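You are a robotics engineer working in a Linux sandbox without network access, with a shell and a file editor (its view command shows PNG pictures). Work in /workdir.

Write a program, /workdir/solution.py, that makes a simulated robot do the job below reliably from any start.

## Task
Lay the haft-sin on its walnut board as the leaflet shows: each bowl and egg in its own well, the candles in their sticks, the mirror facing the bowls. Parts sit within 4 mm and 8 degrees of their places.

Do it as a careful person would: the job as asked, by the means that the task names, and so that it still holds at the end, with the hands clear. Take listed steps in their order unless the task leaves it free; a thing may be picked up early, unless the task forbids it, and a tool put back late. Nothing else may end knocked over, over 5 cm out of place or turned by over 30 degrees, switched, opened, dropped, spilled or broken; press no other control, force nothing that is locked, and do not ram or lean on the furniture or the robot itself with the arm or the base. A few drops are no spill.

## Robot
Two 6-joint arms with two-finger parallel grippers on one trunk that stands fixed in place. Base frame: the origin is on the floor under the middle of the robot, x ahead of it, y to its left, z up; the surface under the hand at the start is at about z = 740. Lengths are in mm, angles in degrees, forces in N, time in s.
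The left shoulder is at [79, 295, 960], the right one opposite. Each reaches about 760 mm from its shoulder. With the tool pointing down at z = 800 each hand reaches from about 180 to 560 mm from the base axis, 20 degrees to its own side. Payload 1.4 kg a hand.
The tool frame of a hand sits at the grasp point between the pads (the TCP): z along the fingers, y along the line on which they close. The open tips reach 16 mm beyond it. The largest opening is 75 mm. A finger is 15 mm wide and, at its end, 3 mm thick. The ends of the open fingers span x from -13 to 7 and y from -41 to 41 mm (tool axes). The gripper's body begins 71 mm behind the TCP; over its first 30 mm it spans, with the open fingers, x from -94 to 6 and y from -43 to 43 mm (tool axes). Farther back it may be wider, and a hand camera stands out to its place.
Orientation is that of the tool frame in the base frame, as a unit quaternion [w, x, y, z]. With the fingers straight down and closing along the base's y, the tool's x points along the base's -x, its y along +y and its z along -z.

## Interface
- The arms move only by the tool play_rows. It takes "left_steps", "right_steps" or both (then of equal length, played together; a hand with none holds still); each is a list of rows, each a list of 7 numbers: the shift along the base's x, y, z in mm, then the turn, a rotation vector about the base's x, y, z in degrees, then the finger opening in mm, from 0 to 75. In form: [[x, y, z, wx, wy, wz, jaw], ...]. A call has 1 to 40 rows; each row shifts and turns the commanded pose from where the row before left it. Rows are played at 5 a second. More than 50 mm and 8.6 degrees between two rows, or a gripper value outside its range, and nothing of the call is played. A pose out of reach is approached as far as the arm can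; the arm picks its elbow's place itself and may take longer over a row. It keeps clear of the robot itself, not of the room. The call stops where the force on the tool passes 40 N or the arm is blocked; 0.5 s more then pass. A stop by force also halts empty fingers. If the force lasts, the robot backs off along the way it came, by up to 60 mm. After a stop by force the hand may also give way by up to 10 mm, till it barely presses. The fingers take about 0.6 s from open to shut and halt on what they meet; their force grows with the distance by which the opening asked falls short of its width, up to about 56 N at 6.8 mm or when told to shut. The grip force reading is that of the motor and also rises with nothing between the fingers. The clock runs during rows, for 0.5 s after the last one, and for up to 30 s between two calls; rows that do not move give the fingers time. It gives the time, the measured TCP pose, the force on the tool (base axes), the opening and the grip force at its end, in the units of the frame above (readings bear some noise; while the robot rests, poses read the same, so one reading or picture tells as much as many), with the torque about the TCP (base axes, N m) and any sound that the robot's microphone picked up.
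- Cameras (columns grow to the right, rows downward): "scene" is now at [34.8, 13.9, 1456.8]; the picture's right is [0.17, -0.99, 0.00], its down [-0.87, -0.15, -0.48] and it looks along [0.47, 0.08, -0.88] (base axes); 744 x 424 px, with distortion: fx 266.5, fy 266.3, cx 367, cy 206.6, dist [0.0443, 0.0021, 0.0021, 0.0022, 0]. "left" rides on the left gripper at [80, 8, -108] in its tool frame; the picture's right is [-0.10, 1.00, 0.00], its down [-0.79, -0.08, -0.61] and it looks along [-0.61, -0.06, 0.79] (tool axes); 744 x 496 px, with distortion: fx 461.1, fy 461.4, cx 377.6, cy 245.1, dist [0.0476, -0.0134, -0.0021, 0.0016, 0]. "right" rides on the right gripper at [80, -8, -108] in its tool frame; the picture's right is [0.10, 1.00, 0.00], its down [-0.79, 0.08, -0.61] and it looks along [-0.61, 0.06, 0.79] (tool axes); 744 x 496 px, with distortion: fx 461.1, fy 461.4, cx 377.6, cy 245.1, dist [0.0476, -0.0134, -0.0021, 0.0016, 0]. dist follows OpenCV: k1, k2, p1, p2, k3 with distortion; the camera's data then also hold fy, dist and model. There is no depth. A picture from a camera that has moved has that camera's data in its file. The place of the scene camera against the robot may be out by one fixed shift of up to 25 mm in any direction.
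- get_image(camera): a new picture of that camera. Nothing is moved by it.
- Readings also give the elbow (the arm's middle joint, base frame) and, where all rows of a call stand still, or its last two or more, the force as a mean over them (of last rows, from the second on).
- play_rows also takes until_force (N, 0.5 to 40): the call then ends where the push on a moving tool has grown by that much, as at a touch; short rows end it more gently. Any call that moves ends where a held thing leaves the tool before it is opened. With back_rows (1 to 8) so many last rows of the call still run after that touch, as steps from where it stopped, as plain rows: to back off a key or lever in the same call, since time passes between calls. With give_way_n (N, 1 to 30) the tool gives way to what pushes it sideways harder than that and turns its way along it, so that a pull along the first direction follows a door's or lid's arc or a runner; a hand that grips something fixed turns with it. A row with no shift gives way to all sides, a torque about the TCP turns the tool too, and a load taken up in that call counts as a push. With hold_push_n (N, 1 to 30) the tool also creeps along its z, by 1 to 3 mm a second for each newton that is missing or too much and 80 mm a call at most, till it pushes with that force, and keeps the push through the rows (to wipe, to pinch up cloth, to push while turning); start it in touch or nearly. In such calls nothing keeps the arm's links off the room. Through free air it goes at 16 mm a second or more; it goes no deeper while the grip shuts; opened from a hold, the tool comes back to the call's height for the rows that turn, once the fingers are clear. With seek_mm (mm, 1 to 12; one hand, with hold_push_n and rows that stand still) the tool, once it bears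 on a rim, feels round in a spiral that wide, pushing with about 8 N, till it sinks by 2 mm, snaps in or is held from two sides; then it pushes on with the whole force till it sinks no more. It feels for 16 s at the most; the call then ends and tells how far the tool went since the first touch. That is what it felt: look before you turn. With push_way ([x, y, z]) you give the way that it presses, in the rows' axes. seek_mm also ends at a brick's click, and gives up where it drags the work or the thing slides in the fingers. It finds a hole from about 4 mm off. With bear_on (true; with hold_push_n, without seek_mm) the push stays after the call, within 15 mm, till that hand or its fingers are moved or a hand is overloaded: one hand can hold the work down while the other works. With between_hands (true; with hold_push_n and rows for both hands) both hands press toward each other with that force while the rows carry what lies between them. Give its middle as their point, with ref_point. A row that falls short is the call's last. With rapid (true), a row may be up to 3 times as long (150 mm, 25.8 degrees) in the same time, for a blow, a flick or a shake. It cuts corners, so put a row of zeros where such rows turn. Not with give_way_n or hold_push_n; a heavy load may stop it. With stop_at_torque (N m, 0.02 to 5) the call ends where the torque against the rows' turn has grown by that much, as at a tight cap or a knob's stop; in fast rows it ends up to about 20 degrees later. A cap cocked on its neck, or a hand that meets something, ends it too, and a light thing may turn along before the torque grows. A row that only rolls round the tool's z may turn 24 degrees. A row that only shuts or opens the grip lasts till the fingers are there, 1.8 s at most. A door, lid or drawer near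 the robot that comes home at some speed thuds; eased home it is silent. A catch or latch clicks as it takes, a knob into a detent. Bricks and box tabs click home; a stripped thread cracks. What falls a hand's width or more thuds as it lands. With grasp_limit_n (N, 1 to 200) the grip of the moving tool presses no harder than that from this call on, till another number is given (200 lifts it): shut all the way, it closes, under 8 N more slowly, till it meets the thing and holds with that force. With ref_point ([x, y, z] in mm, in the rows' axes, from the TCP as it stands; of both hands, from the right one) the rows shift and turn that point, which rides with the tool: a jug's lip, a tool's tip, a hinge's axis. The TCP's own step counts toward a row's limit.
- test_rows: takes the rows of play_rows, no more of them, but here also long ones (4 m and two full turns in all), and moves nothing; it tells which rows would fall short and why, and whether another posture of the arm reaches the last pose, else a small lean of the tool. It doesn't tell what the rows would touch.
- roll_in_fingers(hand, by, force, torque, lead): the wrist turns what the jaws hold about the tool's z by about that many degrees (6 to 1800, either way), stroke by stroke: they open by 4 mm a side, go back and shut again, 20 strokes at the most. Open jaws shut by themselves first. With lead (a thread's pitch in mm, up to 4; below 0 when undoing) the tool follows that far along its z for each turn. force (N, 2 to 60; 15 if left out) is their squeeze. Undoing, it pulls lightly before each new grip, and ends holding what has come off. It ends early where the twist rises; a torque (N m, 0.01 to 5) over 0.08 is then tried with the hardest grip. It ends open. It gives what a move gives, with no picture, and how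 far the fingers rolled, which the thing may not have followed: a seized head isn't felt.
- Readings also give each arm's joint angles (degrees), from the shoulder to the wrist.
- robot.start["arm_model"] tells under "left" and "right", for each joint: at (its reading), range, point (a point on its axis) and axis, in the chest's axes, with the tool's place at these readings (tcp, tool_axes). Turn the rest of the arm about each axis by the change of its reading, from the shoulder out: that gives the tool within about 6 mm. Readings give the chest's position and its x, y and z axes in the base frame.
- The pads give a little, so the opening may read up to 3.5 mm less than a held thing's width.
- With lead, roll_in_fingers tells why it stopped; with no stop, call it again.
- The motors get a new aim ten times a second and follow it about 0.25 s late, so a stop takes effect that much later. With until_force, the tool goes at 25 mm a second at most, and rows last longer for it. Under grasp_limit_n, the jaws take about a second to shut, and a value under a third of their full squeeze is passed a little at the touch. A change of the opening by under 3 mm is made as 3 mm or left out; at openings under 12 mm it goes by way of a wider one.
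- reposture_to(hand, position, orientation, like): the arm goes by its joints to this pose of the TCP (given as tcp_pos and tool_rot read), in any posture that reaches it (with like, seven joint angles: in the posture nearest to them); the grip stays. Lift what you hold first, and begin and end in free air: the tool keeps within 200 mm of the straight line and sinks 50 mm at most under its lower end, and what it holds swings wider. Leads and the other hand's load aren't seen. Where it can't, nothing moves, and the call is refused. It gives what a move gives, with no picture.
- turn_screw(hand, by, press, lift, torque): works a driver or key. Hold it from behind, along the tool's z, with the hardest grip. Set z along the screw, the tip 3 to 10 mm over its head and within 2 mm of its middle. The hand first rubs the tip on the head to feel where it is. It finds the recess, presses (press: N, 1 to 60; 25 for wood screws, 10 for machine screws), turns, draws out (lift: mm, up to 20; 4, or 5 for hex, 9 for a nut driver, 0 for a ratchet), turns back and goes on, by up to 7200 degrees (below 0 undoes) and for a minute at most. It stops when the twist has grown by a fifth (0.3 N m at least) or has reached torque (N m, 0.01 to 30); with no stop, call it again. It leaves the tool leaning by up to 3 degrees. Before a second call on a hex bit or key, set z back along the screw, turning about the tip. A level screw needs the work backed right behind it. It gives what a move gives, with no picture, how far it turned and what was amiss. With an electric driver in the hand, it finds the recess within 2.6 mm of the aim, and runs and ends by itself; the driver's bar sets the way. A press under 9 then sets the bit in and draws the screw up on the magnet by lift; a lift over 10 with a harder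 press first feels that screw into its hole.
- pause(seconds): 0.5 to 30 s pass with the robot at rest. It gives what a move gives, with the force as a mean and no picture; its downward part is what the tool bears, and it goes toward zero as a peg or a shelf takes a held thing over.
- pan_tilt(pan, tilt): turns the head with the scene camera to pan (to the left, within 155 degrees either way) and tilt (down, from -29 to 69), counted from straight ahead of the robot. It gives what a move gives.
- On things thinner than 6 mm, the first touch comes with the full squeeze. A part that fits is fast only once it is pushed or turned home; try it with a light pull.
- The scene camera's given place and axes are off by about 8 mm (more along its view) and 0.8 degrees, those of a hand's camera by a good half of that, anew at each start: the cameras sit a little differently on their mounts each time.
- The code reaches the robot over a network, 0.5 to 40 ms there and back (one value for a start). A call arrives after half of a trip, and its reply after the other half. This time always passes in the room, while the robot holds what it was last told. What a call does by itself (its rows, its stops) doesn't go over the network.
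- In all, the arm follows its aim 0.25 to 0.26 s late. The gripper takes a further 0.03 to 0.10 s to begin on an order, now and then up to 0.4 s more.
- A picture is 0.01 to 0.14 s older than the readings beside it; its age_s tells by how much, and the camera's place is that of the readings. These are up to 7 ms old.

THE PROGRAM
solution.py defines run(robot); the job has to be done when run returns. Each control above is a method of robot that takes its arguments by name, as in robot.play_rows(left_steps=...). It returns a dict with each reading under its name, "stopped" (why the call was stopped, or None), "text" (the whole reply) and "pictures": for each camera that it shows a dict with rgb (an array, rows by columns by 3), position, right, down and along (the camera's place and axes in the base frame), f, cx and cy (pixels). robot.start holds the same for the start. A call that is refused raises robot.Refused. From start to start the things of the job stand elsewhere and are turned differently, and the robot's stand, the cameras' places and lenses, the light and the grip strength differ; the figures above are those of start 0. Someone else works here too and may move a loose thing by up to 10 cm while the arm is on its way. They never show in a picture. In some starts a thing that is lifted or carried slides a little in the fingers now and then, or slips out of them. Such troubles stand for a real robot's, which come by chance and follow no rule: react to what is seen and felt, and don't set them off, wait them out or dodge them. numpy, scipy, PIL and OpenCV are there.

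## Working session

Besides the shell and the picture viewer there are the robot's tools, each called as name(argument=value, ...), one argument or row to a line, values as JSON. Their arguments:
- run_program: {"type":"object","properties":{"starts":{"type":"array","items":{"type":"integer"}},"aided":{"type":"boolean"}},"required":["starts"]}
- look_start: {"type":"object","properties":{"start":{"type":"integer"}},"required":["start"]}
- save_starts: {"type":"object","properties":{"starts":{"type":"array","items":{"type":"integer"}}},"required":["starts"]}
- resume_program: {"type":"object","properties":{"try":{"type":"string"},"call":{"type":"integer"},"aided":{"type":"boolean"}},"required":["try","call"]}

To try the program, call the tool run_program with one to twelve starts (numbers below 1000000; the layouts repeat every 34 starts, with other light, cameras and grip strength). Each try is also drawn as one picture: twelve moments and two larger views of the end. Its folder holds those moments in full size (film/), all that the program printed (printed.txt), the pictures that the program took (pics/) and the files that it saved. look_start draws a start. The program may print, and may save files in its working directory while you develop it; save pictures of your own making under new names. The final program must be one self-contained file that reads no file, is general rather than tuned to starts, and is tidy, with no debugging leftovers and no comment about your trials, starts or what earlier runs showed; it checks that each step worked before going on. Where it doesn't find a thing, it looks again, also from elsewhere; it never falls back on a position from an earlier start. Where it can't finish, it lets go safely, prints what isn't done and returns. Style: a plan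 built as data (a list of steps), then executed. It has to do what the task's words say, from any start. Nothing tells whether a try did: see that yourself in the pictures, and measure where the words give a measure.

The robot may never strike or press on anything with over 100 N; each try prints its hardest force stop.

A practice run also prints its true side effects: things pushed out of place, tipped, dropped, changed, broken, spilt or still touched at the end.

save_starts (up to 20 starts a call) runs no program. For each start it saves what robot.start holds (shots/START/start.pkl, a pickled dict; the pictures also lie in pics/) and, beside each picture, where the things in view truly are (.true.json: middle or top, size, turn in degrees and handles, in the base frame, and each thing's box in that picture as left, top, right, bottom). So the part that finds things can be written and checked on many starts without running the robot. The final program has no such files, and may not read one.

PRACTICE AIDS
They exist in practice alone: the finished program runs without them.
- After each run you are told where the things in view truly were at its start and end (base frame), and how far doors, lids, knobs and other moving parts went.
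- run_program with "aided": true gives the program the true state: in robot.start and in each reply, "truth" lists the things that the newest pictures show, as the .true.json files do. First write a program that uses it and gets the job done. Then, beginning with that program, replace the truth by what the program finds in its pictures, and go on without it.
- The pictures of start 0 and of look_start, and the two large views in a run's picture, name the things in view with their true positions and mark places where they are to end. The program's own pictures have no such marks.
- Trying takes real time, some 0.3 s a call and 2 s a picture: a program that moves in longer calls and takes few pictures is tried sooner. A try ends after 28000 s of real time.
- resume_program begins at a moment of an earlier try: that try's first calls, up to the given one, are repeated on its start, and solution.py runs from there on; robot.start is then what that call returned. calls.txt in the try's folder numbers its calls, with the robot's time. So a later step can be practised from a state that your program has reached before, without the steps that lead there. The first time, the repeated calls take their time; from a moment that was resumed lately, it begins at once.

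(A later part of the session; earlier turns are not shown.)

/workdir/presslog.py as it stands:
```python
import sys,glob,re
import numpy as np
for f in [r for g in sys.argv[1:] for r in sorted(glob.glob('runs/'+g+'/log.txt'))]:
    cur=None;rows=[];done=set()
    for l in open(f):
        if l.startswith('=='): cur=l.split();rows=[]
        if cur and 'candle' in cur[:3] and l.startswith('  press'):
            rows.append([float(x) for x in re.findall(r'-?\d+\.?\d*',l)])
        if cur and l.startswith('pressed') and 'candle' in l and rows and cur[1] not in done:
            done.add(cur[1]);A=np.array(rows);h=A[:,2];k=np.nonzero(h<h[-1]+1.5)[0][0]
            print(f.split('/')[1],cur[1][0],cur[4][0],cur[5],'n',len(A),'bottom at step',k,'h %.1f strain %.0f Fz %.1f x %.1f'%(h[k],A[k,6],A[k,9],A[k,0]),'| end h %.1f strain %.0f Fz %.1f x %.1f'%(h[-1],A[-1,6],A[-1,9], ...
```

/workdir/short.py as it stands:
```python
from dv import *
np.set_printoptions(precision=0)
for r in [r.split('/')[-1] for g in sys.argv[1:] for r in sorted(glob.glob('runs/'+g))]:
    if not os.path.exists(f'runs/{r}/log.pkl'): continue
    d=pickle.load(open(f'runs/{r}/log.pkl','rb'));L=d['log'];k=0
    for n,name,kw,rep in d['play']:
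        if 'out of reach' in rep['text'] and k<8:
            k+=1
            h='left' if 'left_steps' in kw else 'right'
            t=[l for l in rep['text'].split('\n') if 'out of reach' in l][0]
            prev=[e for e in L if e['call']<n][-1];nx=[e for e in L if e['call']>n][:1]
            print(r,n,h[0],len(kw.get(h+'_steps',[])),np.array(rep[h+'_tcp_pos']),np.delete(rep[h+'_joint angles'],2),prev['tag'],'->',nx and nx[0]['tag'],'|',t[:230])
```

```bash
cd /workdir; python3 presslog.py '024*'; grep -h -E "^(hold\+ candle|refit candle)" runs/024_*/log.txt; export OMP_NUM_THREADS=1; python3 short.py '024*' | cut -c1-330; grep -h -A22 "== left candle" runs/024_start200/log.txt | tail -0; grep -E "^(==|  press|pressed)" runs/024_start200/log.txt | sed -n 1,60p | cut -c1-110
```

```text
024_start120 l l 40 n 8 bottom at step 0 h 12.7 strain 4 Fz 4.1 x 1.8 | end h 12.4 strain 24 Fz 4.4 x 0.4 | [ 0.7 -0.  12. ]
024_start120 r r 35 n 26 bottom at step 22 h -1.1 strain 45 Fz 12.1 x 0.1 | end h -1.1 strain 58 Fz 12.7 x -0.6 | [ 1.5  1.2 -0.5]
024_start188 l l 40 n 18 bottom at step 14 h -0.0 strain 35 Fz 9.7 x -0.1 | end h 0.3 strain 49 Fz 13.7 x -0.1 | [ 2.2 -0.4 -0.4]
024_start188 r r 35 n 21 bottom at step 17 h 0.3 strain 42 Fz 10.2 x 0.5 | end h 0.7 strain 55 Fz 11.2 x 0.2 | [ 1.9  1.5 -0.5]
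024_start198 l r 30 n 16 bottom at step 11 h 1.2 strain 27 Fz 5.6 x 0.5 | end h 0.7 strain 38 Fz 10.2 x 0.7 | [1.2 1.3 0.7]
024_start198 r r 20 n 15 bottom at step 11 h -0.2 strain 19 Fz 8.5 x 0.0 | end h -0.7 strain 28 Fz 13.6 x -0.3 | [ 0.9  0.4 -0.5]
024_start200 l l 35 n 14 bottom at step 9 h 1.5 strain 14 Fz 6.4 x -0.2 | end h 0.3 strain 28 Fz 12.2 x -0.2 | [ 1.3 -0.4 -0.1]
024_start200 r r 20 n 13 bottom at step 9 h -1.2 strain 17 Fz 10.1 x 1.6 | end h -1.0 strain 27 Fz 11.0 x 1.1 | [ 2.4  1.6 -1.7]
024_start212 l r 25 n 10 bottom at step 6 h -1.0 strain 13 Fz 3.8 x 0.4 | end h -0.8 strain 24 Fz 10.1 x 0.3 | [ 0.9  1.2 -0.4]
024_start212 r r 20 n 16 bottom at step 12 h -2.1 strain 20 Fz 11.4 x -0.0 | end h -2.0 strain 32 Fz 13.3 x -0.8 | [ 0.3  0.1 -0.8]
024_start231 l l 35 n 12 bottom at step 8 h 0.5 strain 11 Fz 5.5 x -0.2 | end h 0.6 strain 23 Fz 11.1 x -0.2 | [ 1.7 -0.6 -0.1]
024_start231 r r 20 n 14 bottom at step 9 h 1.0 strain 20 Fz 6.7 x 0.2 | end h 0.1 strain 30 Fz 14.2 x 0.1 | [ 1.   0.9 -0.8]
refit candle [ 0.4  0.8 -3.3] [ 0. -0.  0.] 1.0
refit candle [ 2.9  0.8 -0.8] [-0. -0. -0.] 0.99
refit candle [ 0.9 -1.  -2.1] [ 0. -0. -0.] 1.0
refit candle [ 3.9  0.5 -0.9] [-0. -0. -0.] 0.99
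refit candle [ 1.2 -1.  -1.3] [-0. -0.  0.] 0.99
refit candle [-0.1 -0.2 -0.2] [ 0. -0. -0.] 0.94
refit candle [ 3.   0.9 -0.7] [ 0. -0. -0.] 0.99
refit candle [ 2.6 -0.  -1.9] [-0. -0.  0.] 0.96
refit candle [ 0.  -0.  -0.3] [ 0. -0. -0.] 0.98
refit candle [ 1.9  0.7 -2. ] [ 0. -0.  0.] 0.94
refit candle [ 0.2  0.3 -3.5] [ 0. -0. -0.] 1.0
refit candle [ 1.5  0.3 -0.9] [-0. -0.  0.] 0.98
== left stick stick left 25 Grip(width=26.6, height=57, depth=4, headings=None, cost=0, spare=20) left stick 0
  press  [-1.4  0.5  1.1] [ 0.   0.2 -0.1] -0.16 0.6 -0.9 1.1
  press  [-1.3  0.4  0.6] [ 0.   0.2 -0. ] 0.69 -1.0 0.0 4.0
  press  [-1.5  0.4  0.4] [ 0.   0.2 -0.1] 3.74 -0.7 0.0 6.2
  press  [-2.1  0.6  0.3] [ 0.   0.3 -0.1] 6.85 -1.2 1.0 7.5
pressed left stick [-1.8  0.4  0.7] [0. 0. 0.] 0.44
== right stick stick right 15 Grip(width=26.6, height=57, depth=4, headings=None, cost=0, spare=20) right stic
  press  [-1.2 -1.   1.6] [-0.6  0.8  0.1] 0.3 0.5 0.6 0.7
  press  [-1.4 -1.1  0.2] [-0.6  0.8  0.1] 1.91 -0.2 0.1 3.2
  press  [-1.3 -1.   0.2] [-0.6  0.8  0.1] 4.27 0.9 -1.0 5.0
  press  [-1.4 -0.9  0.4] [-0.6  0.8  0.1] 7.17 0.3 -0.7 6.1
pressed right stick [-1.9 -1.1  1.3] [0. 0. 0.] 0.51
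== foot foot right 30 Grip(width=49.6, height=20.5, depth=10, headings=(0, 180), cost=0, spare=20) foot 0 9
== foot foot right 25 Grip(width=23.6, height=20.5, depth=10, headings=(90, -90), cost=2, spare=20) foot 0 24
  press  [3.4 2.3 7. ] [-0.6  1.7 -0.1] 1.15 -2.5 -2.3 2.3
  press  [3.4 2.2 7.1] [-0.6  1.6  0.1] 3.92 2.6 0.3 3.6
  press  [3.6 2.  7.2] [-0.7  1.4  0.3] 6.69 3.8 2.2 4.9
  press  [3.6 1.8 7.3] [-0.8  1.4  0.4] 9.3 2.1 0.3 4.6
  press  [3.4 1.7 7.3] [-1.   1.3  0.4] 11.9 4.2 2.5 5.2
pressed foot [5.9 4.4 7.6] [0. 0. 0.] 1.35
  press  [-1.4  1.4  2.5] [-1.6  3.4  0.1] 3.41 0.0 -0.4 0.4
  press  [-1.   0.3 -0. ] [-1.9  3.2  0.4] 3.83 -4.4 -4.6 1.0
  press  [-1.   0.3  0.1] [-1.9  3.2  0.4] 6.65 -3.8 -2.6 3.0
pressed foot [0.1 2.6 0.7] [0. 0. 0.] 4.05
== left candle candle left 35 Grip(width=16, height=48, depth=3, headings=None, cost=0, spare=20) left candle 
  press  [ 2.  -0.7 12. ] [0.1 0.2 0.1] 3.08 -1.3 -0.7 4.9
  press  [ 0.4 -0.1 11.6] [0.1 0.3 0.1] 5.97 0.4 -0.5 4.3
  press  [ 0.1 -0.3 11.4] [0.1 0.4 0. ] 8.91 0.1 0.0 3.7
  press  [-0.3 -0.2 10.9] [0.1 0.5 0. ] 11.41 -0.4 -0.5 5.2
  press  [-0.5 -0.  10.4] [0.2 0.6 0.1] 13.83 -0.2 -0.1 5.6
  press  [-0.8 -0.   9.8] [0.1 0.6 0. ] 16.3 0.4 -1.2 6.0
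  press  [-0.7 -0.   9.4] [0.1 0.6 0. ] 18.7 1.1 -1.5 6.1
  press  [-0.6 -0.   8. ] [0.2 0.7 0.1] 20.15 1.0 -0.1 6.1
  press  [-0.2  0.1  5.2] [ 0.2  0.4 -0.1] 17.3 0.5 -1.6 5.3
  press  [-0.2 -0.1  1.5] [ 0.1  0.4 -0. ] 14.44 -0.2 0.2 6.4
  press  [ 0.  -0.2 -0.1] [ 0.2  0.5 -0. ] 14.49 -1.8 0.0 7.6
  press  [ 0.2 -0.2 -0.1] [ 0.1  0.4 -0. ] 17.27 -1.9 0.1 8.9
  press  [-0.1 -0.2  0.2] [ 0.2  0.5 -0.1] 24.29 -1.0 -0.2 10.8
  press  [-0.2 -0.2  0.3] [ 0.2  0.5 -0.1] 28.27 -0.7 1.1 12.2
pressed left candle [ 1.3 -0.4 -0.1] [0. 0. 0.] 1.22
== right candle candle right 20 Grip(width=16, height=48, depth=3, headings=None, cost=0, spare=20) right cand
  press  [ 1.8  1.1 10.6] [-0.5  0.7 -0. ] 5.58 -0.6 -0.4 2.0
  press  [ 1.5  0.9 10.5] [-0.5  0.7 -0. ] 8.3 -0.8 0.1 3.7
  press  [0.6 0.4 9.5] [-0.6  0.9 -0. ] 10.03 1.3 0.4 4.2
  press  [1.1 0.8 8.2] [-0.5  0.7 -0. ] 11.36 -0.1 0.1 3.8
  press  [0.9 0.5 7.8] [-0.6  0.8 -0. ] 13.71 -0.1 0.3 3.6
  press  [0.7 0.5 7.2] [-0.6  0.9 -0. ] 15.82 0.1 0.4 4.9
  press  [0.5 0.3 5.3] [-0.7  1.  -0. ] 16.8 -1.3 -0.5 4.7
  press  [1.4 0.9 3.6] [-0.6  0.9 -0. ] 16.75 0.5 -0.5 5.0
  press  [1.3 0.9 1.4] [-0.7  0.9 -0. ] 17.17 1.2 0.7 5.3
  press  [ 1.6  0.9 -1.2] [-0.7  1.  -0. ] 17.36 1.5 0.8 10.1
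  press  [ 1.7  1.1 -1.2] [-0.7  1.  -0. ] 20.18 1.4 1.4 11.1
  press  [ 1.2  0.8 -1.1] [-0.7  1.  -0. ] 23.65 3.7 2.6 12.4
  press  [ 1.1  0.7 -1. ] [-0.8  1.1 -0. ] 26.62 1.5 0.6 11.0
pressed right candle [ 2.4  1.6 -1.7] [0. 0. 0.] 1.2
== mirror mirror right 35 Grip(width=57, height=58, depth=2, headings=(0,), cost=0, spare=20) mirror 0 3
  press  [-0.1 -1.3  0.4] [-3.   0.4 -0.4] 0.66 -1.4 -0.4 -0.5
  press  [ 0.3 -0.9 -0.5] [-2.5  0.9 -0.4] 2.59 -0.5 0.8 1.4
  press  [ 0.1 -1.  -0.7] [-2.5  0.9 -0.5] 5.91 -0.6 -1.3 3.9
  press  [-0.4 -1.1 -0.7] [-2.4  1.1 -0.7] 9.52 -1.3 -0.7 5.4
```

View /workdir/runs/024_start200/film.png

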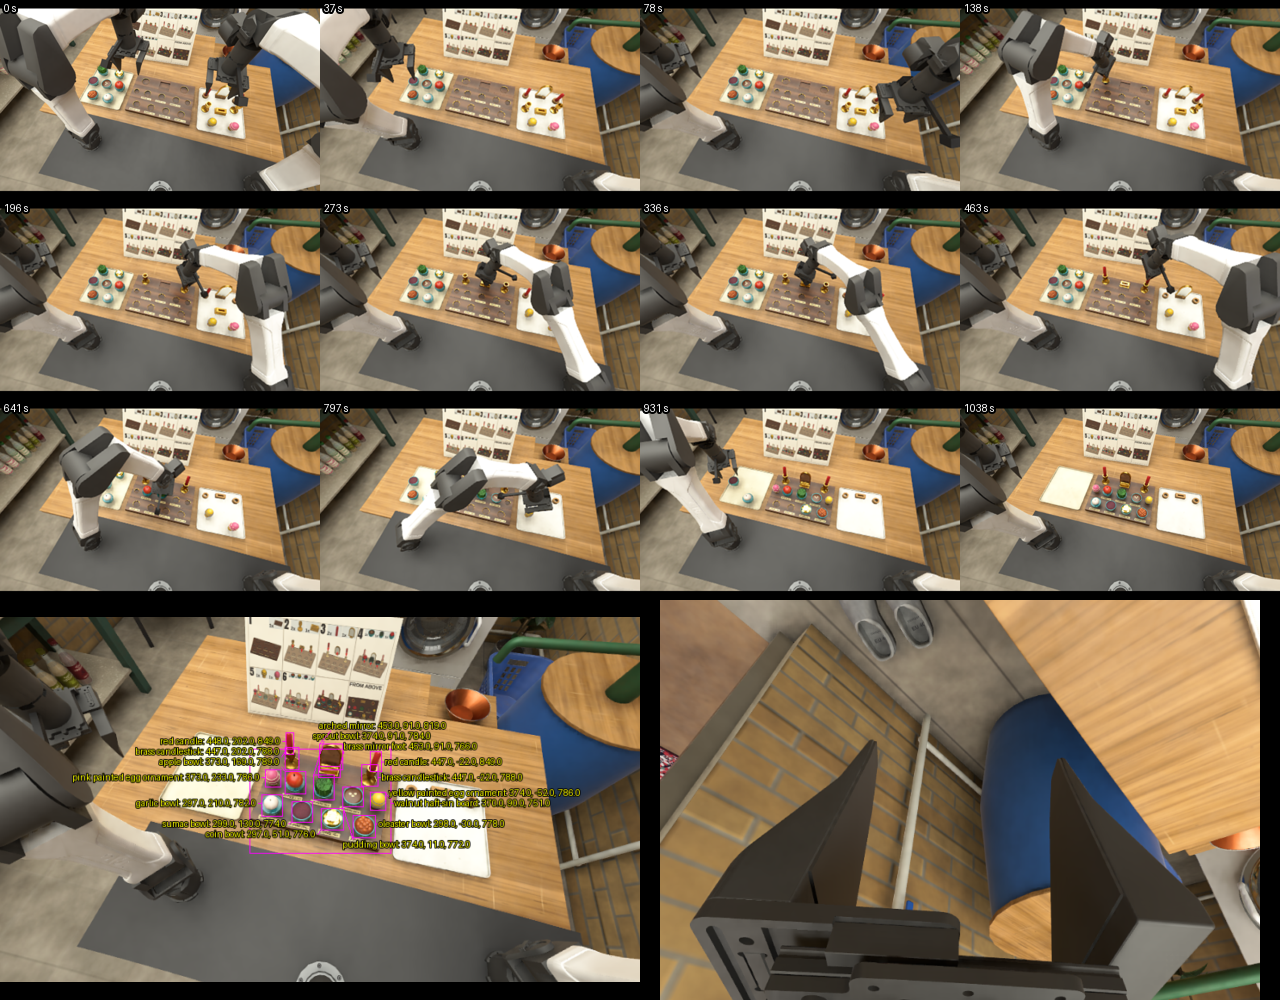

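```bash
cd /workdir; wc -l src/*.py; cat build.sh; grep -n '# dbg' src/*.py | head -60
```

```text
   115 src/a_geometry.py
   322 src/b_arm.py
   278 src/c_view.py
   161 src/d_shapes.py
   121 src/e_fit.py
   144 src/f_table.py
   142 src/g_find.py
   294 src/h_plan.py
   474 src/i_job.py
  2051 total
#!/bin/bash
# usage: build.sh file...   (concatenates the sources into solution.py)
cd /workdir; cat "$@" > solution.py; python3 -m py_compile solution.py && wc -l solution.py
src/g_find.py:103:        note("candidate", sort, pose - table.pose, hue, share, max(match.values()))  # dbg
src/g_find.py:124:            note("fallen", kind, pose - table.pose, hue, share, match, pose.tilt / DEG)  # dbg
src/i_job.py:50:        view.predicted = view.pose  # dbg
src/i_job.py:58:                print("BOARD SHIFT", self.table.pose.p - board.p)  # dbg
src/i_job.py:67:        record(self, arm, view, seen)  # dbg
src/i_job.py:104:            record(self, None, view, None)  # dbg
src/i_job.py:106:            print("board", pose.p, pose.yaw / DEG, match)  # dbg
src/i_job.py:123:        compare(self)  # dbg
src/i_job.py:131:        note("refit", part.kind, pose - part.pose, share)  # dbg
src/i_job.py:142:        note("seated?", part.kind, miss, share)  # dbg
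src/i_job.py:162:                print("FOUND", part.kind, found.middle - self.table.pose.p, found.pose.tilt / DEG, found.merit)  # dbg
src/i_job.py:205:        note("hold", part.kind, np.kron(np.eye(2), tool.R.T) @ (pose - first), share)  # dbg
src/i_job.py:213:            note("hold+", part.kind, np.kron(np.eye(2), tool.R.T) @ (other - first), other_share)  # dbg
src/i_job.py:227:        note("seat", base.kind, pose - base.pose, share)  # dbg
src/i_job.py:250:        note("grasp", part.kind, arm.pose() - goal, error, arm.width)  # dbg
src/i_job.py:258:        note("gripped", part.kind, np.kron(np.eye(2), tool.R.T) @ (pose - lying), share)  # dbg
src/i_job.py:277:            note("aim", seat.name, part.pose - start, norm(weights @ (start - part.pose)))  # dbg
src/i_job.py:294:            note("  lower", "", arm.load_pose() - entry, arm.strain(), *arm.force)  # dbg
src/i_job.py:301:            note("  slide", "", arm.load_pose() - goal, arm.strain(), *arm.force)  # dbg
src/i_job.py:321:            note("  press", "", (arm.load_pose() - goal) - FLEX * max(arm.strain(), 0) * DOWN, arm.strain(), *arm.force)  # dbg
src/i_job.py:328:        note("pressed", seat.name, np.r_[miss, 0, 0, 0], arm.load.pose.tilt / DEG)  # dbg
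src/i_job.py:403:            print("==", seat.name, part.kind, leg.arm.name, round(leg.pitch / DEG), leg.grip, leg.seat.name, round(leg.seat.pose.tilt / DEG), round(leg.cost))  # dbg
```

```bash
cd /workdir; cat src/a_geometry.py src/b_arm.py
```

```text
from collections import Counter, namedtuple
from copy import copy
from functools import cached_property
from itertools import chain

import cv2
import numpy as np
from scipy.ndimage import gaussian_filter1d, maximum_filter1d
from scipy.sparse import coo_matrix
from scipy.sparse.csgraph import dijkstra
from scipy.spatial import ConvexHull
from scipy.spatial.transform import Rotation

# ---------------------------------------------------------------- geometry

DEG = np.pi / 180
UP = np.array([0.0, 0.0, 1.0])
TRAY_Z, BOARD_Z = 744.0, 762.0


class Trouble(Exception):
    """A step did not work as planned."""


def attempt(what, action, *arguments):
    """Do something; if it fails, say so and give false."""
    try:
        action(*arguments)
        return True
    except Trouble as trouble:
        print(f"{what}: {trouble}")
        return False


def norm(v, **kw):
    return np.linalg.norm(v, **kw)


def unit(v):
    return v / np.maximum(norm(v, axis=-1, keepdims=True), 1e-9)


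def skew(v):
    return np.array([[0, -v[2], v[1]], [v[2], 0, -v[0]], [-v[1], v[0], 0.0]])


def turn(v):
    """Rotation matrix of a rotation vector (radians)."""
    angle, k = norm(v), skew(v)
    if angle < 1e-9:
        return np.eye(3) + k
    return np.eye(3) + np.sin(angle) / angle * k + (1 - np.cos(angle)) / angle ** 2 * k @ k


def wrap(angle, period=2 * np.pi):
    return (angle + period / 2) % period - period / 2


class Pose:
    """A rigid placement: rotation R and position p."""

    def __init__(self, p=(0, 0, 0), R=None):
        self.p = np.array(p, float)
        self.R = np.eye(3) if R is None else np.array(R, float)

    @staticmethod
    def upright(p, yaw=0.0):
        return Pose(p, turn(UP * yaw))

    def __matmul__(self, other):
        return Pose(self.R @ other.p + self.p, self.R @ other.R)

    def __call__(self, points):
        return np.asarray(points, float) @ self.R.T + self.p

    def __sub__(self, other):
        """Shift and rotation vector that lead from other to self."""
        return np.r_[self.p - other.p, Rotation.from_matrix(self.R @ other.R.T).as_rotvec()]

    def inv(self):
        return Pose(-self.R.T @ self.p, self.R.T)

    def local(self, points):
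        return (np.asarray(points, float) - self.p) @ self.R

    def moved(self, step):
        """Shifted by step[:3] and turned about its own origin by step[3:]."""
        return Pose(self.p + step[:3], turn(step[3:]) @ self.R if len(step) > 3 else self.R)

    def raised(self, height):
        return Pose(self.p + UP * height, self.R)

    @property
    def yaw(self):
        return np.arctan2(self.R[1, 0], self.R[0, 0])

    @property
    def tilt(self):
        return np.arccos(np.clip(self.R[2, 2], -1, 1))


def tool_axes(pitch, heading):
    """Tool axes with level jaws; the fingers point down, swung by pitch toward heading."""
    pitch, heading = np.broadcast_arrays(pitch, heading)
    ahead = np.stack([np.cos(heading), np.sin(heading), 0 * heading], -1)
    s, c = np.sin(pitch)[..., None], np.cos(pitch)[..., None]
    x, z = -c * ahead - s * UP, s * ahead - c * UP
    return np.stack([x, np.cross(z, x), z], -1)


def spread(shift, angle):
    """Covariance of a pose that is uncertain by so many mm and degrees."""
    return np.diag(np.r_[np.ones(3) * shift, np.ones(3) * angle * DEG] ** 2)


# ---------------------------------------------------------------- the arms

# Joint ranges, cut short where the arm would stretch out straight or swing against the trunk.
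JOINT_LOW = np.array([-148, -88, 30, -88, 2, -118]) * DEG
JOINT_HIGH = np.array([70, 118, 175, 88, 178, 118]) * DEG
UPPER_ARM, FOREARM, FOREARM_RISE, WRIST_LINK, HAND_LENGTH, HAND_OFFSET = 264, 245, 60, 74, 166.4, 44
# How far a joint's command must run ahead of it: for friction, for friction per N m of load, and for sag per N m.
FRICTION_LEAD, LOAD_LEAD, SAG_LEAD = np.array([[0.45, 0.9, 1.0, 1.15, 1.0, 0.8], [0, .055, 0, 0, 0, 0], [0, -.035, -.04, 0, 0, 0]]) * DEG
STIFFNESS = np.array([8, 8, 8, 1, 1, 1])
# Balls round the hand's camera and fingers (tool frame, radius), for keeping clear of the robot itself.
HAND_BALLS = np.array([[86, 0, -121, 27], [-15, 34, -14, 31], [-15, -34, -14, 31], [-4, 50, -60, 22], [-4, -50, -60, 22]])
OPEN = 75.0

# Unknowns of an arm's calibration, with their likely values and spreads.
ZERO, SAG, PLAY, CAMERA, MOUNT = slice(0, 6), slice(6, 12), slice(12, 18), slice(18, 24), slice(24, 30)
CAL_MEAN = np.r_[np.zeros(6), np.array([0, .05, .2, .2, .2, 0]) * DEG,
                 np.array([-.2, -.07, -.02, -.04, -.12, -.08]) * DEG, np.zeros(12)]
CAL_SPREAD = np.r_[np.full(6, 2.2 * DEG), np.array([.01, .06, .15, .3, .3, .01]) * DEG, np.full(6, .05 * DEG),
                   np.full(3, 5.0), np.full(3, .5 * DEG), [20, 20, 5], np.array([.4, .9, .5]) * DEG]


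class Arm:
    """Kinematics, calibration and friction-compensated motion of one arm."""

    def __init__(self, robot, name):
        self.robot, self.name = robot, name
        self.side = g = 1 if name == "left" else -1
        start = robot.start
        self.root = np.round(np.add(start["chest position"], start["arm_model"][name]["point"][0] * np.array([1, 1, 0])))
        wrist = UPPER_ARM + FOREARM + WRIST_LINK
        self.points = self.root + np.array([[0, 0, 0], [20, 0, 0], [20, 0, UPPER_ARM],
                                            [20 - FOREARM_RISE, 0, UPPER_ARM + FOREARM],
                                            [20 - FOREARM_RISE, 0, wrist], [20 - FOREARM_RISE, 0, wrist]])
        self.axes = np.array([[0, 0, -g], [0, 1, 0], [0, 1, 0], [0, 1, 0], [-g, 0, 0], [0, 1, 0]], float)
        self.tool = Pose(self.points[5] + [HAND_OFFSET, -g * HAND_LENGTH, 0], [[1, 0, 0], [0, 0, -g], [0, g, 0]])
        self.cal = CAL_MEAN.copy()
        self.cal_cov = np.diag(CAL_SPREAD ** 2)
        self.sightings = []
        self.drift = Pose()
        self.load = self.hold = self.first_hold = self.load_width = None
        self.lean = np.zeros(6)
        self.extra_lead = np.zeros((2, 6))
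        self.jaw = OPEN
        self.q = None
        self.read(start)
        self.command = self.q.copy()
        self.camera_design = self.chain(self.q)[0].inv() @ stated_pose(start["pictures"][name])

    def chain(self, q):
        """Tool pose, joint points and joint axes at these joint angles."""
        link, points, axes = Pose(), [], []
        for point, axis, angle in zip(self.points, self.axes, q):
            points.append(link(point))
            axes.append(link.R @ axis)
            rotation = turn(axis * angle)
            link = link @ Pose(point - rotation @ point, rotation)
        return link @ self.tool, np.array(points), np.array(axes)

    def jacobian(self, q, point=None):
        tool, points, axes = self.chain(q)
        return np.r_[np.cross(axes, (tool.p if point is None else point) - points).T, axes.T]

    def link_angles(self, p, R):
        """Inverse kinematics for one or many tool poses; NaN where out of reach."""
        x, y, z = R[..., 0], R[..., 1], R[..., 2]
        w = p - HAND_LENGTH * z - HAND_OFFSET * x - self.root
        swing = np.arctan2(w[..., 1], w[..., 0])
        out = np.stack([np.cos(swing), np.sin(swing), 0 * swing], -1)
        pitch = np.arctan2((z * out).sum(-1), z[..., 2]) % (2 * np.pi)
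        r = np.hypot(w[..., 0], w[..., 1]) - 20 - WRIST_LINK * np.sin(pitch)
        h = w[..., 2] - WRIST_LINK * np.cos(pitch)
        fore = np.hypot(FOREARM, FOREARM_RISE)
        c = (r * r + h * h - UPPER_ARM ** 2 - fore ** 2) / (2 * UPPER_ARM * fore)
        bend = np.arccos(np.where(np.abs(c) <= 1, c, np.nan))
        shoulder = np.arctan2(r, h) - np.arctan2(fore * np.sin(bend), UPPER_ARM + fore * c)
        elbow = bend + np.arctan2(FOREARM_RISE, FOREARM)
        across = np.arccos(np.clip(-self.side * (z * np.cross(UP, out)).sum(-1), -1, 1))
        u = np.cos(pitch)[..., None] * out - np.sin(pitch)[..., None] * UP
        roll = np.arctan2(self.side * (u * y).sum(-1), (u * x).sum(-1))
        return np.stack([-self.side * swing, shoulder, elbow, pitch - shoulder - elbow, across, roll], -1)

    def weight_torques(self, q):
        """Rough torques of the arm's own weight on its joints (N m)."""
        s1, s2, s3 = np.moveaxis(np.sin(np.cumsum(q[..., 1:4], -1) - np.array([0, .24, 0])), -1, 0)
        wrist = 0.25 * s3 * (4 + 2.6 * np.sin(q[..., 4]))
        elbow = wrist + 5.1 * s2
        sideways = 0.63 * np.cos(q[..., 4]) * -np.cos(q[..., 1:4].sum(-1))
        return np.stack([0 * s1, elbow + 8.4 * s1, elbow, wrist, sideways, 0 * s1], -1)

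    def link_errors(self, q, lean):
        return self.cal[ZERO] + self.cal[SAG] * self.weight_torques(q) + self.cal[PLAY] * lean

    @property
    def mount(self):
        rotation = turn(self.cal[MOUNT][3:])
        return self.drift @ Pose(self.root - rotation @ self.root + self.cal[MOUNT][:3], rotation)

    @property
    def camera_mount(self):
        return self.camera_design.moved(self.cal[CAMERA])

    def pose(self, q=None, lean=None):
        """Where the tool truly is at these motor angles."""
        q = self.q if q is None else q
        return self.mount @ self.chain(q + self.link_errors(q, self.lean if lean is None else lean))[0]

    def camera(self, q, lean):
        """True pose of the hand camera and its derivative by the calibration."""
        mount = self.mount
        tool, points, axes = self.chain(q + self.link_errors(q, lean))
        tool, points, axes = mount @ tool, mount(points), axes @ mount.R.T
        camera = tool @ self.camera_mount
        joints = np.r_[np.cross(axes, camera.p - points).T, axes.T]
        by_mount = np.eye(6)
        by_mount[:3, 3:] = -skew(camera.p - self.root)
        return camera, np.c_[joints, joints * self.weight_torques(q), joints * lean,
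                             np.kron(np.eye(2), tool.R), by_mount]

    def solve(self, p, R, lean=0.0):
        """Motor angles that truly bring the tool to one or many poses."""
        mount = self.mount
        links = self.link_angles(mount.local(p), mount.R.T @ R)
        return links - self.link_errors(links - self.cal[ZERO], lean)

    def body_gap(self, q):
        """Least distance (mm) of the hand from the robot's platform and from its own shoulder, at one or many motor angles."""
        balls = self.tool(HAND_BALLS[:, :3])
        for pivot, axis, angle in zip(self.points[::-1], self.axes[::-1], np.moveaxis(q, -1, 0)[::-1, ..., None, None]):
            along = pivot + ((balls - pivot) @ axis)[..., None] * axis
            balls = along + np.cos(angle) * (balls - along) + np.sin(angle) * (balls - along) @ skew(axis).T
        x, y, z = np.moveaxis(balls - self.root, -1, 0)
        platform = norm(np.maximum([x - 98, self.side * y - 128, z + 102], 0), axis=0)
        column, shoulder = np.hypot(np.hypot(x, y), np.maximum(z, 0)) - 42, norm([x, y, z], axis=0) - 63
        return (np.minimum.reduce([platform, column, shoulder]) - HAND_BALLS[:, 3]).min(-1)

    def room(self, q):
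        """About how many degrees the joints can turn before a limit or the robot's body stops them; negative where out of reach."""
        to_limits = np.minimum(q - JOINT_LOW, JOINT_HIGH - q).min(-1) / DEG
        return np.nan_to_num(np.minimum(to_limits, (self.body_gap(q) - 12) / 1.5), nan=-99.0)

    def read(self, reply):
        """Take in a reply: joint angles (refined by the tool's position), opening and force."""
        q = np.delete(reply[self.name + "_joint angles"], 2) * DEG
        slope = self.jacobian(q)[:3]
        miss = reply[self.name + "_tcp_pos"] - self.chain(q)[0].p
        q = q + slope.T @ np.linalg.solve(slope @ slope.T + np.eye(3) * (0.08 / (0.04 * DEG)) ** 2, miss)
        if self.q is not None:
            self.lean = np.clip(self.lean + (q - self.q) / (0.2 * DEG), -1, 1)
        self.q = q
        self.width = reply[self.name + "_gripper_width"]
        self.force = np.array(reply.get(self.name + "_mean force", reply[self.name + "_wrist_force"]))

    def lead(self, q, way):
        """How far the command must run ahead of each joint to move it that way against friction."""
        torques = self.weight_torques(q)
        half = np.maximum(FRICTION_LEAD + LOAD_LEAD * np.abs(torques) + self.extra_lead.mean(0), 0.2 * DEG)
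        return SAG_LEAD * torques + (self.extra_lead[0] - self.extra_lead[1]) / 2 + way * half

    def play(self, commands, jaw=None, rest=1, **options):
        """Send joint commands, one a row, as the tool steps that bring them about."""
        self.jaw = self.jaw if jaw is None else float(np.clip(jaw, 0, OPEN))
        rows, aims = [], []
        q, at = self.command, self.chain(self.command)[0]
        for goal in list(commands) + [commands[-1] if len(commands) else q] * rest:
            goal = np.clip(goal, JOINT_LOW - np.array([-1, -1, 5, -1, -1, -1]) * DEG, JOINT_HIGH - DEG)
            step = self.chain(goal)[0] - at
            count = int(max(norm(step[:3]) / 44, norm(step[3:]) / (7.5 * DEG))) + 1
            for aim in np.linspace(q, goal, count + 1)[1:]:
                pose = self.chain(aim)[0]
                step, at = pose - at, pose
                rows.append([float(v) for v in np.r_[step[:3], step[3:] / DEG, self.jaw]])
                aims.append(aim)
            q = goal
        fell_short = False
        for first in range(0, len(rows), 40):
            try:
                reply = self.robot.play_rows(**{self.name + "_steps": rows[first:first + 40]}, **options)
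            except self.robot.Refused as refusal:
                raise Trouble(f"a move was refused: {refusal}")
            self.read(reply)
            self.command = aims[first:first + 40][-1]
            if reply["stopped"]:
                self.command = self.q.copy()
                raise Trouble(f"the {self.name} arm was stopped: {reply['stopped']}")
            fell_short |= "out of reach" in reply["text"]
        if fell_short:
            left_over = norm(self.chain(self.command)[0].p - self.chain(self.q)[0].p)
            self.renew_command()
            if left_over > 25:
                raise Trouble(f"the {self.name} arm fell short")

    def renew_command(self):
        """After a move that fell short the command isn't known any more; set it anew, to where the arm rests."""
        self.command = self.q + self.lead(self.q, 0)
        tool = self.chain(self.command)[0]
        try:
            reply = self.robot.reposture_to(hand=self.name, position=tool.p.tolist(),
                                            orientation=np.roll(Rotation.from_matrix(tool.R).as_quat(), 1).tolist(),
                                            like=np.insert(self.command / DEG, 2, 0).tolist())
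        except self.robot.Refused:
            return
        self.read(reply)

    def follow(self, path, stride=12.0, jaw=None):
        """Move along motor angles by about `stride` mm a row (one value, or one for each point), easing in and out."""
        strides = np.broadcast_to(stride, len(path))
        path = np.array([self.q] + list(path))
        if not np.isfinite(path).all():
            raise Trouble("a pose is out of reach")
        tips = np.array([self.chain(q)[0].p for q in path])
        legs = np.maximum(norm(np.diff(tips, axis=0), axis=1), 200 * np.abs(np.diff(path, axis=0)).max(1)) + 1e-6
        along = np.r_[0, np.cumsum(legs)]
        marks = [0.0]
        while marks[-1] < along[-1]:
            ease = 3 + 0.6 * min(marks[-1] + 6, along[-1] - marks[-1])
            allowed = (strides + 0.35 * np.abs(along[1:] - marks[-1])).min()
            marks.append(min(along[-1], marks[-1] + min(allowed, ease)))
        stops = np.array([np.interp(marks, along, column) for column in path.T]).T
        commands, held, way = [], self.q, np.zeros(6)
        for q in stops[1:]:
            moving = np.abs(q - held) > 0.06 * DEG
            way, held = np.where(moving, np.sign(q - held), way), np.where(moving, q, held)
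            commands.append(q + self.lead(q, way))
        before = self.q
        self.play(commands, jaw)
        self.learn_friction(before, way, 0.3)

    def learn_friction(self, before, way, gain):
        """Joints that have just slid show how much lead they need."""
        slid = (self.q - before) * way > 0.2 * DEG
        miss = np.clip((self.command - self.q - self.lead(self.q, way)) * way, -DEG, DEG) * gain
        self.extra_lead += miss * slid * np.array([way > 0, way < 0])
        self.extra_lead = np.clip(self.extra_lead, -DEG, DEG)

    def nudge(self, change, learn=0.3, load=0.0):
        """Move the joints by small angles. A joint that rests is first brought near to sliding; one not needed is eased.

        `load` is the lead that each joint needs besides, to keep up a push."""
        way = np.sign(change) * (np.abs(change) > 0.05 * DEG)
        ahead, middle = self.command - self.q, self.lead(self.q, 0) + load
        taut = way * np.maximum(ahead * way, (middle + 0.8 * (self.lead(self.q, way) - self.lead(self.q, 0))) * way)
        aim = self.q + np.where(way == 0, middle + 0.75 * (ahead - middle), taut + change)
        before = self.q
        self.play(np.linspace(self.command, aim, 2 + int(np.abs(aim - self.command).max() / (0.8 * DEG)))[1:])
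        self.learn_friction(before, way, learn)

    def correction(self, miss, point, weights):
        """Joint changes that shift a carried point and turn the tool by `miss`, as weighted by a matrix."""
        slope = weights @ self.jacobian(self.q + self.cal[ZERO], self.mount.local(point))
        effort = np.diag(np.array([30, 60, 50, 25, 15, 3.0]) ** 2)
        change = np.linalg.solve(slope.T @ slope + effort, slope.T @ weights @ miss)
        return change - self.cal[PLAY] * (np.clip(self.lean + change / (0.2 * DEG), -1, 1) - self.lean)

    def settle(self, goal, weights, tolerance, frame=Pose(), tries=10):
        """Close the loop on the joint readings until a frame that the tool carries is at the goal; gives the error left."""
        for count in range(tries + 1):
            now = self.pose() @ frame
            error = norm(weights @ (goal - now))
            if error < tolerance * (1 + count / tries) or count == tries:
                break
            self.nudge(self.correction(goal - now, now.p, weights))
        if error > 5:
            self.renew_command()
        return error

    def holding(self):
        return self.load is not None and abs(self.width - self.load_width) < 5

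    def load_pose(self):
        return self.pose() @ self.hold

    def shoulder_arc(self, point):
        """How a carried point shifts and turns for each mm that the shoulder alone lifts it, and the shoulder's angle for that."""
        arc = self.jacobian(self.q + self.cal[ZERO], self.mount.local(point))[:, 1]
        return arc / arc[2], 1 / arc[2]

    def giving(self, point):
        """How the joints give for each mm that a push from below lifts a carried point."""
        levers = self.jacobian(self.q + self.cal[ZERO], self.mount.local(point))[2]
        return levers / STIFFNESS / (levers / STIFFNESS @ levers)

    def strain(self):
        """How far (mm) the command lies below the tool, beyond what friction explains."""
        ahead = self.command - self.q
        return -self.jacobian(self.q)[2] @ (ahead - np.clip(ahead, self.lead(self.q, -1), self.lead(self.q, 1)))

    def set_jaw(self, opening, **options):
        """Open or shut the fingers while the joints rest."""
        self.play(np.linspace(self.command, self.q + self.lead(self.q, 0), 3)[1:])
        self.play([], opening, 3, **options)

    def climb(self, pose, level):
        """Motor angles from a pose up to a level, drawing in toward the shoulder where the reach runs out."""
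        path, p = [self.solve(pose.p, pose.R)], pose.p
        inward = unit((self.root - p) * [1, 1, 0])
        for z in np.linspace(p[2], level, int((level - p[2]) / 15) + 2)[1:]:
            options = np.r_[p[:2], z] + np.r_[0:40:4, -4:-20:-4][:, None] * inward
            angles = self.solve(options, np.tile(pose.R, (len(options), 1, 1)))
            good = np.nonzero(self.room(angles) > min(4, self.room(path[0]) - 0.5))[0]
            if not len(good):
                break
            p = options[good[0]]
            path.append(angles[good[0]])
        return path

    def bearing(self, point):
        return np.arctan2(point[1] - self.root[1], point[0] - self.root[0])

    def line(self, goal, start=None):
        """Motor angles along a straight line of the tool."""
        start = start or self.pose()
        step = goal - start
        count = int(max(norm(step[:3]) / 12, norm(step[3:]) / (4 * DEG))) + 1
        poses = [start.moved(step * k / count) for k in range(1, count + 1)]
        return self.solve(np.array([t.p for t in poses]), np.array([t.R for t in poses]), self.lean)


def stated_pose(picture):
    u, _, v = np.linalg.svd(np.array([picture["right"], picture["down"], picture["along"]]).T)
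    return Pose(picture["position"], u @ v)
```

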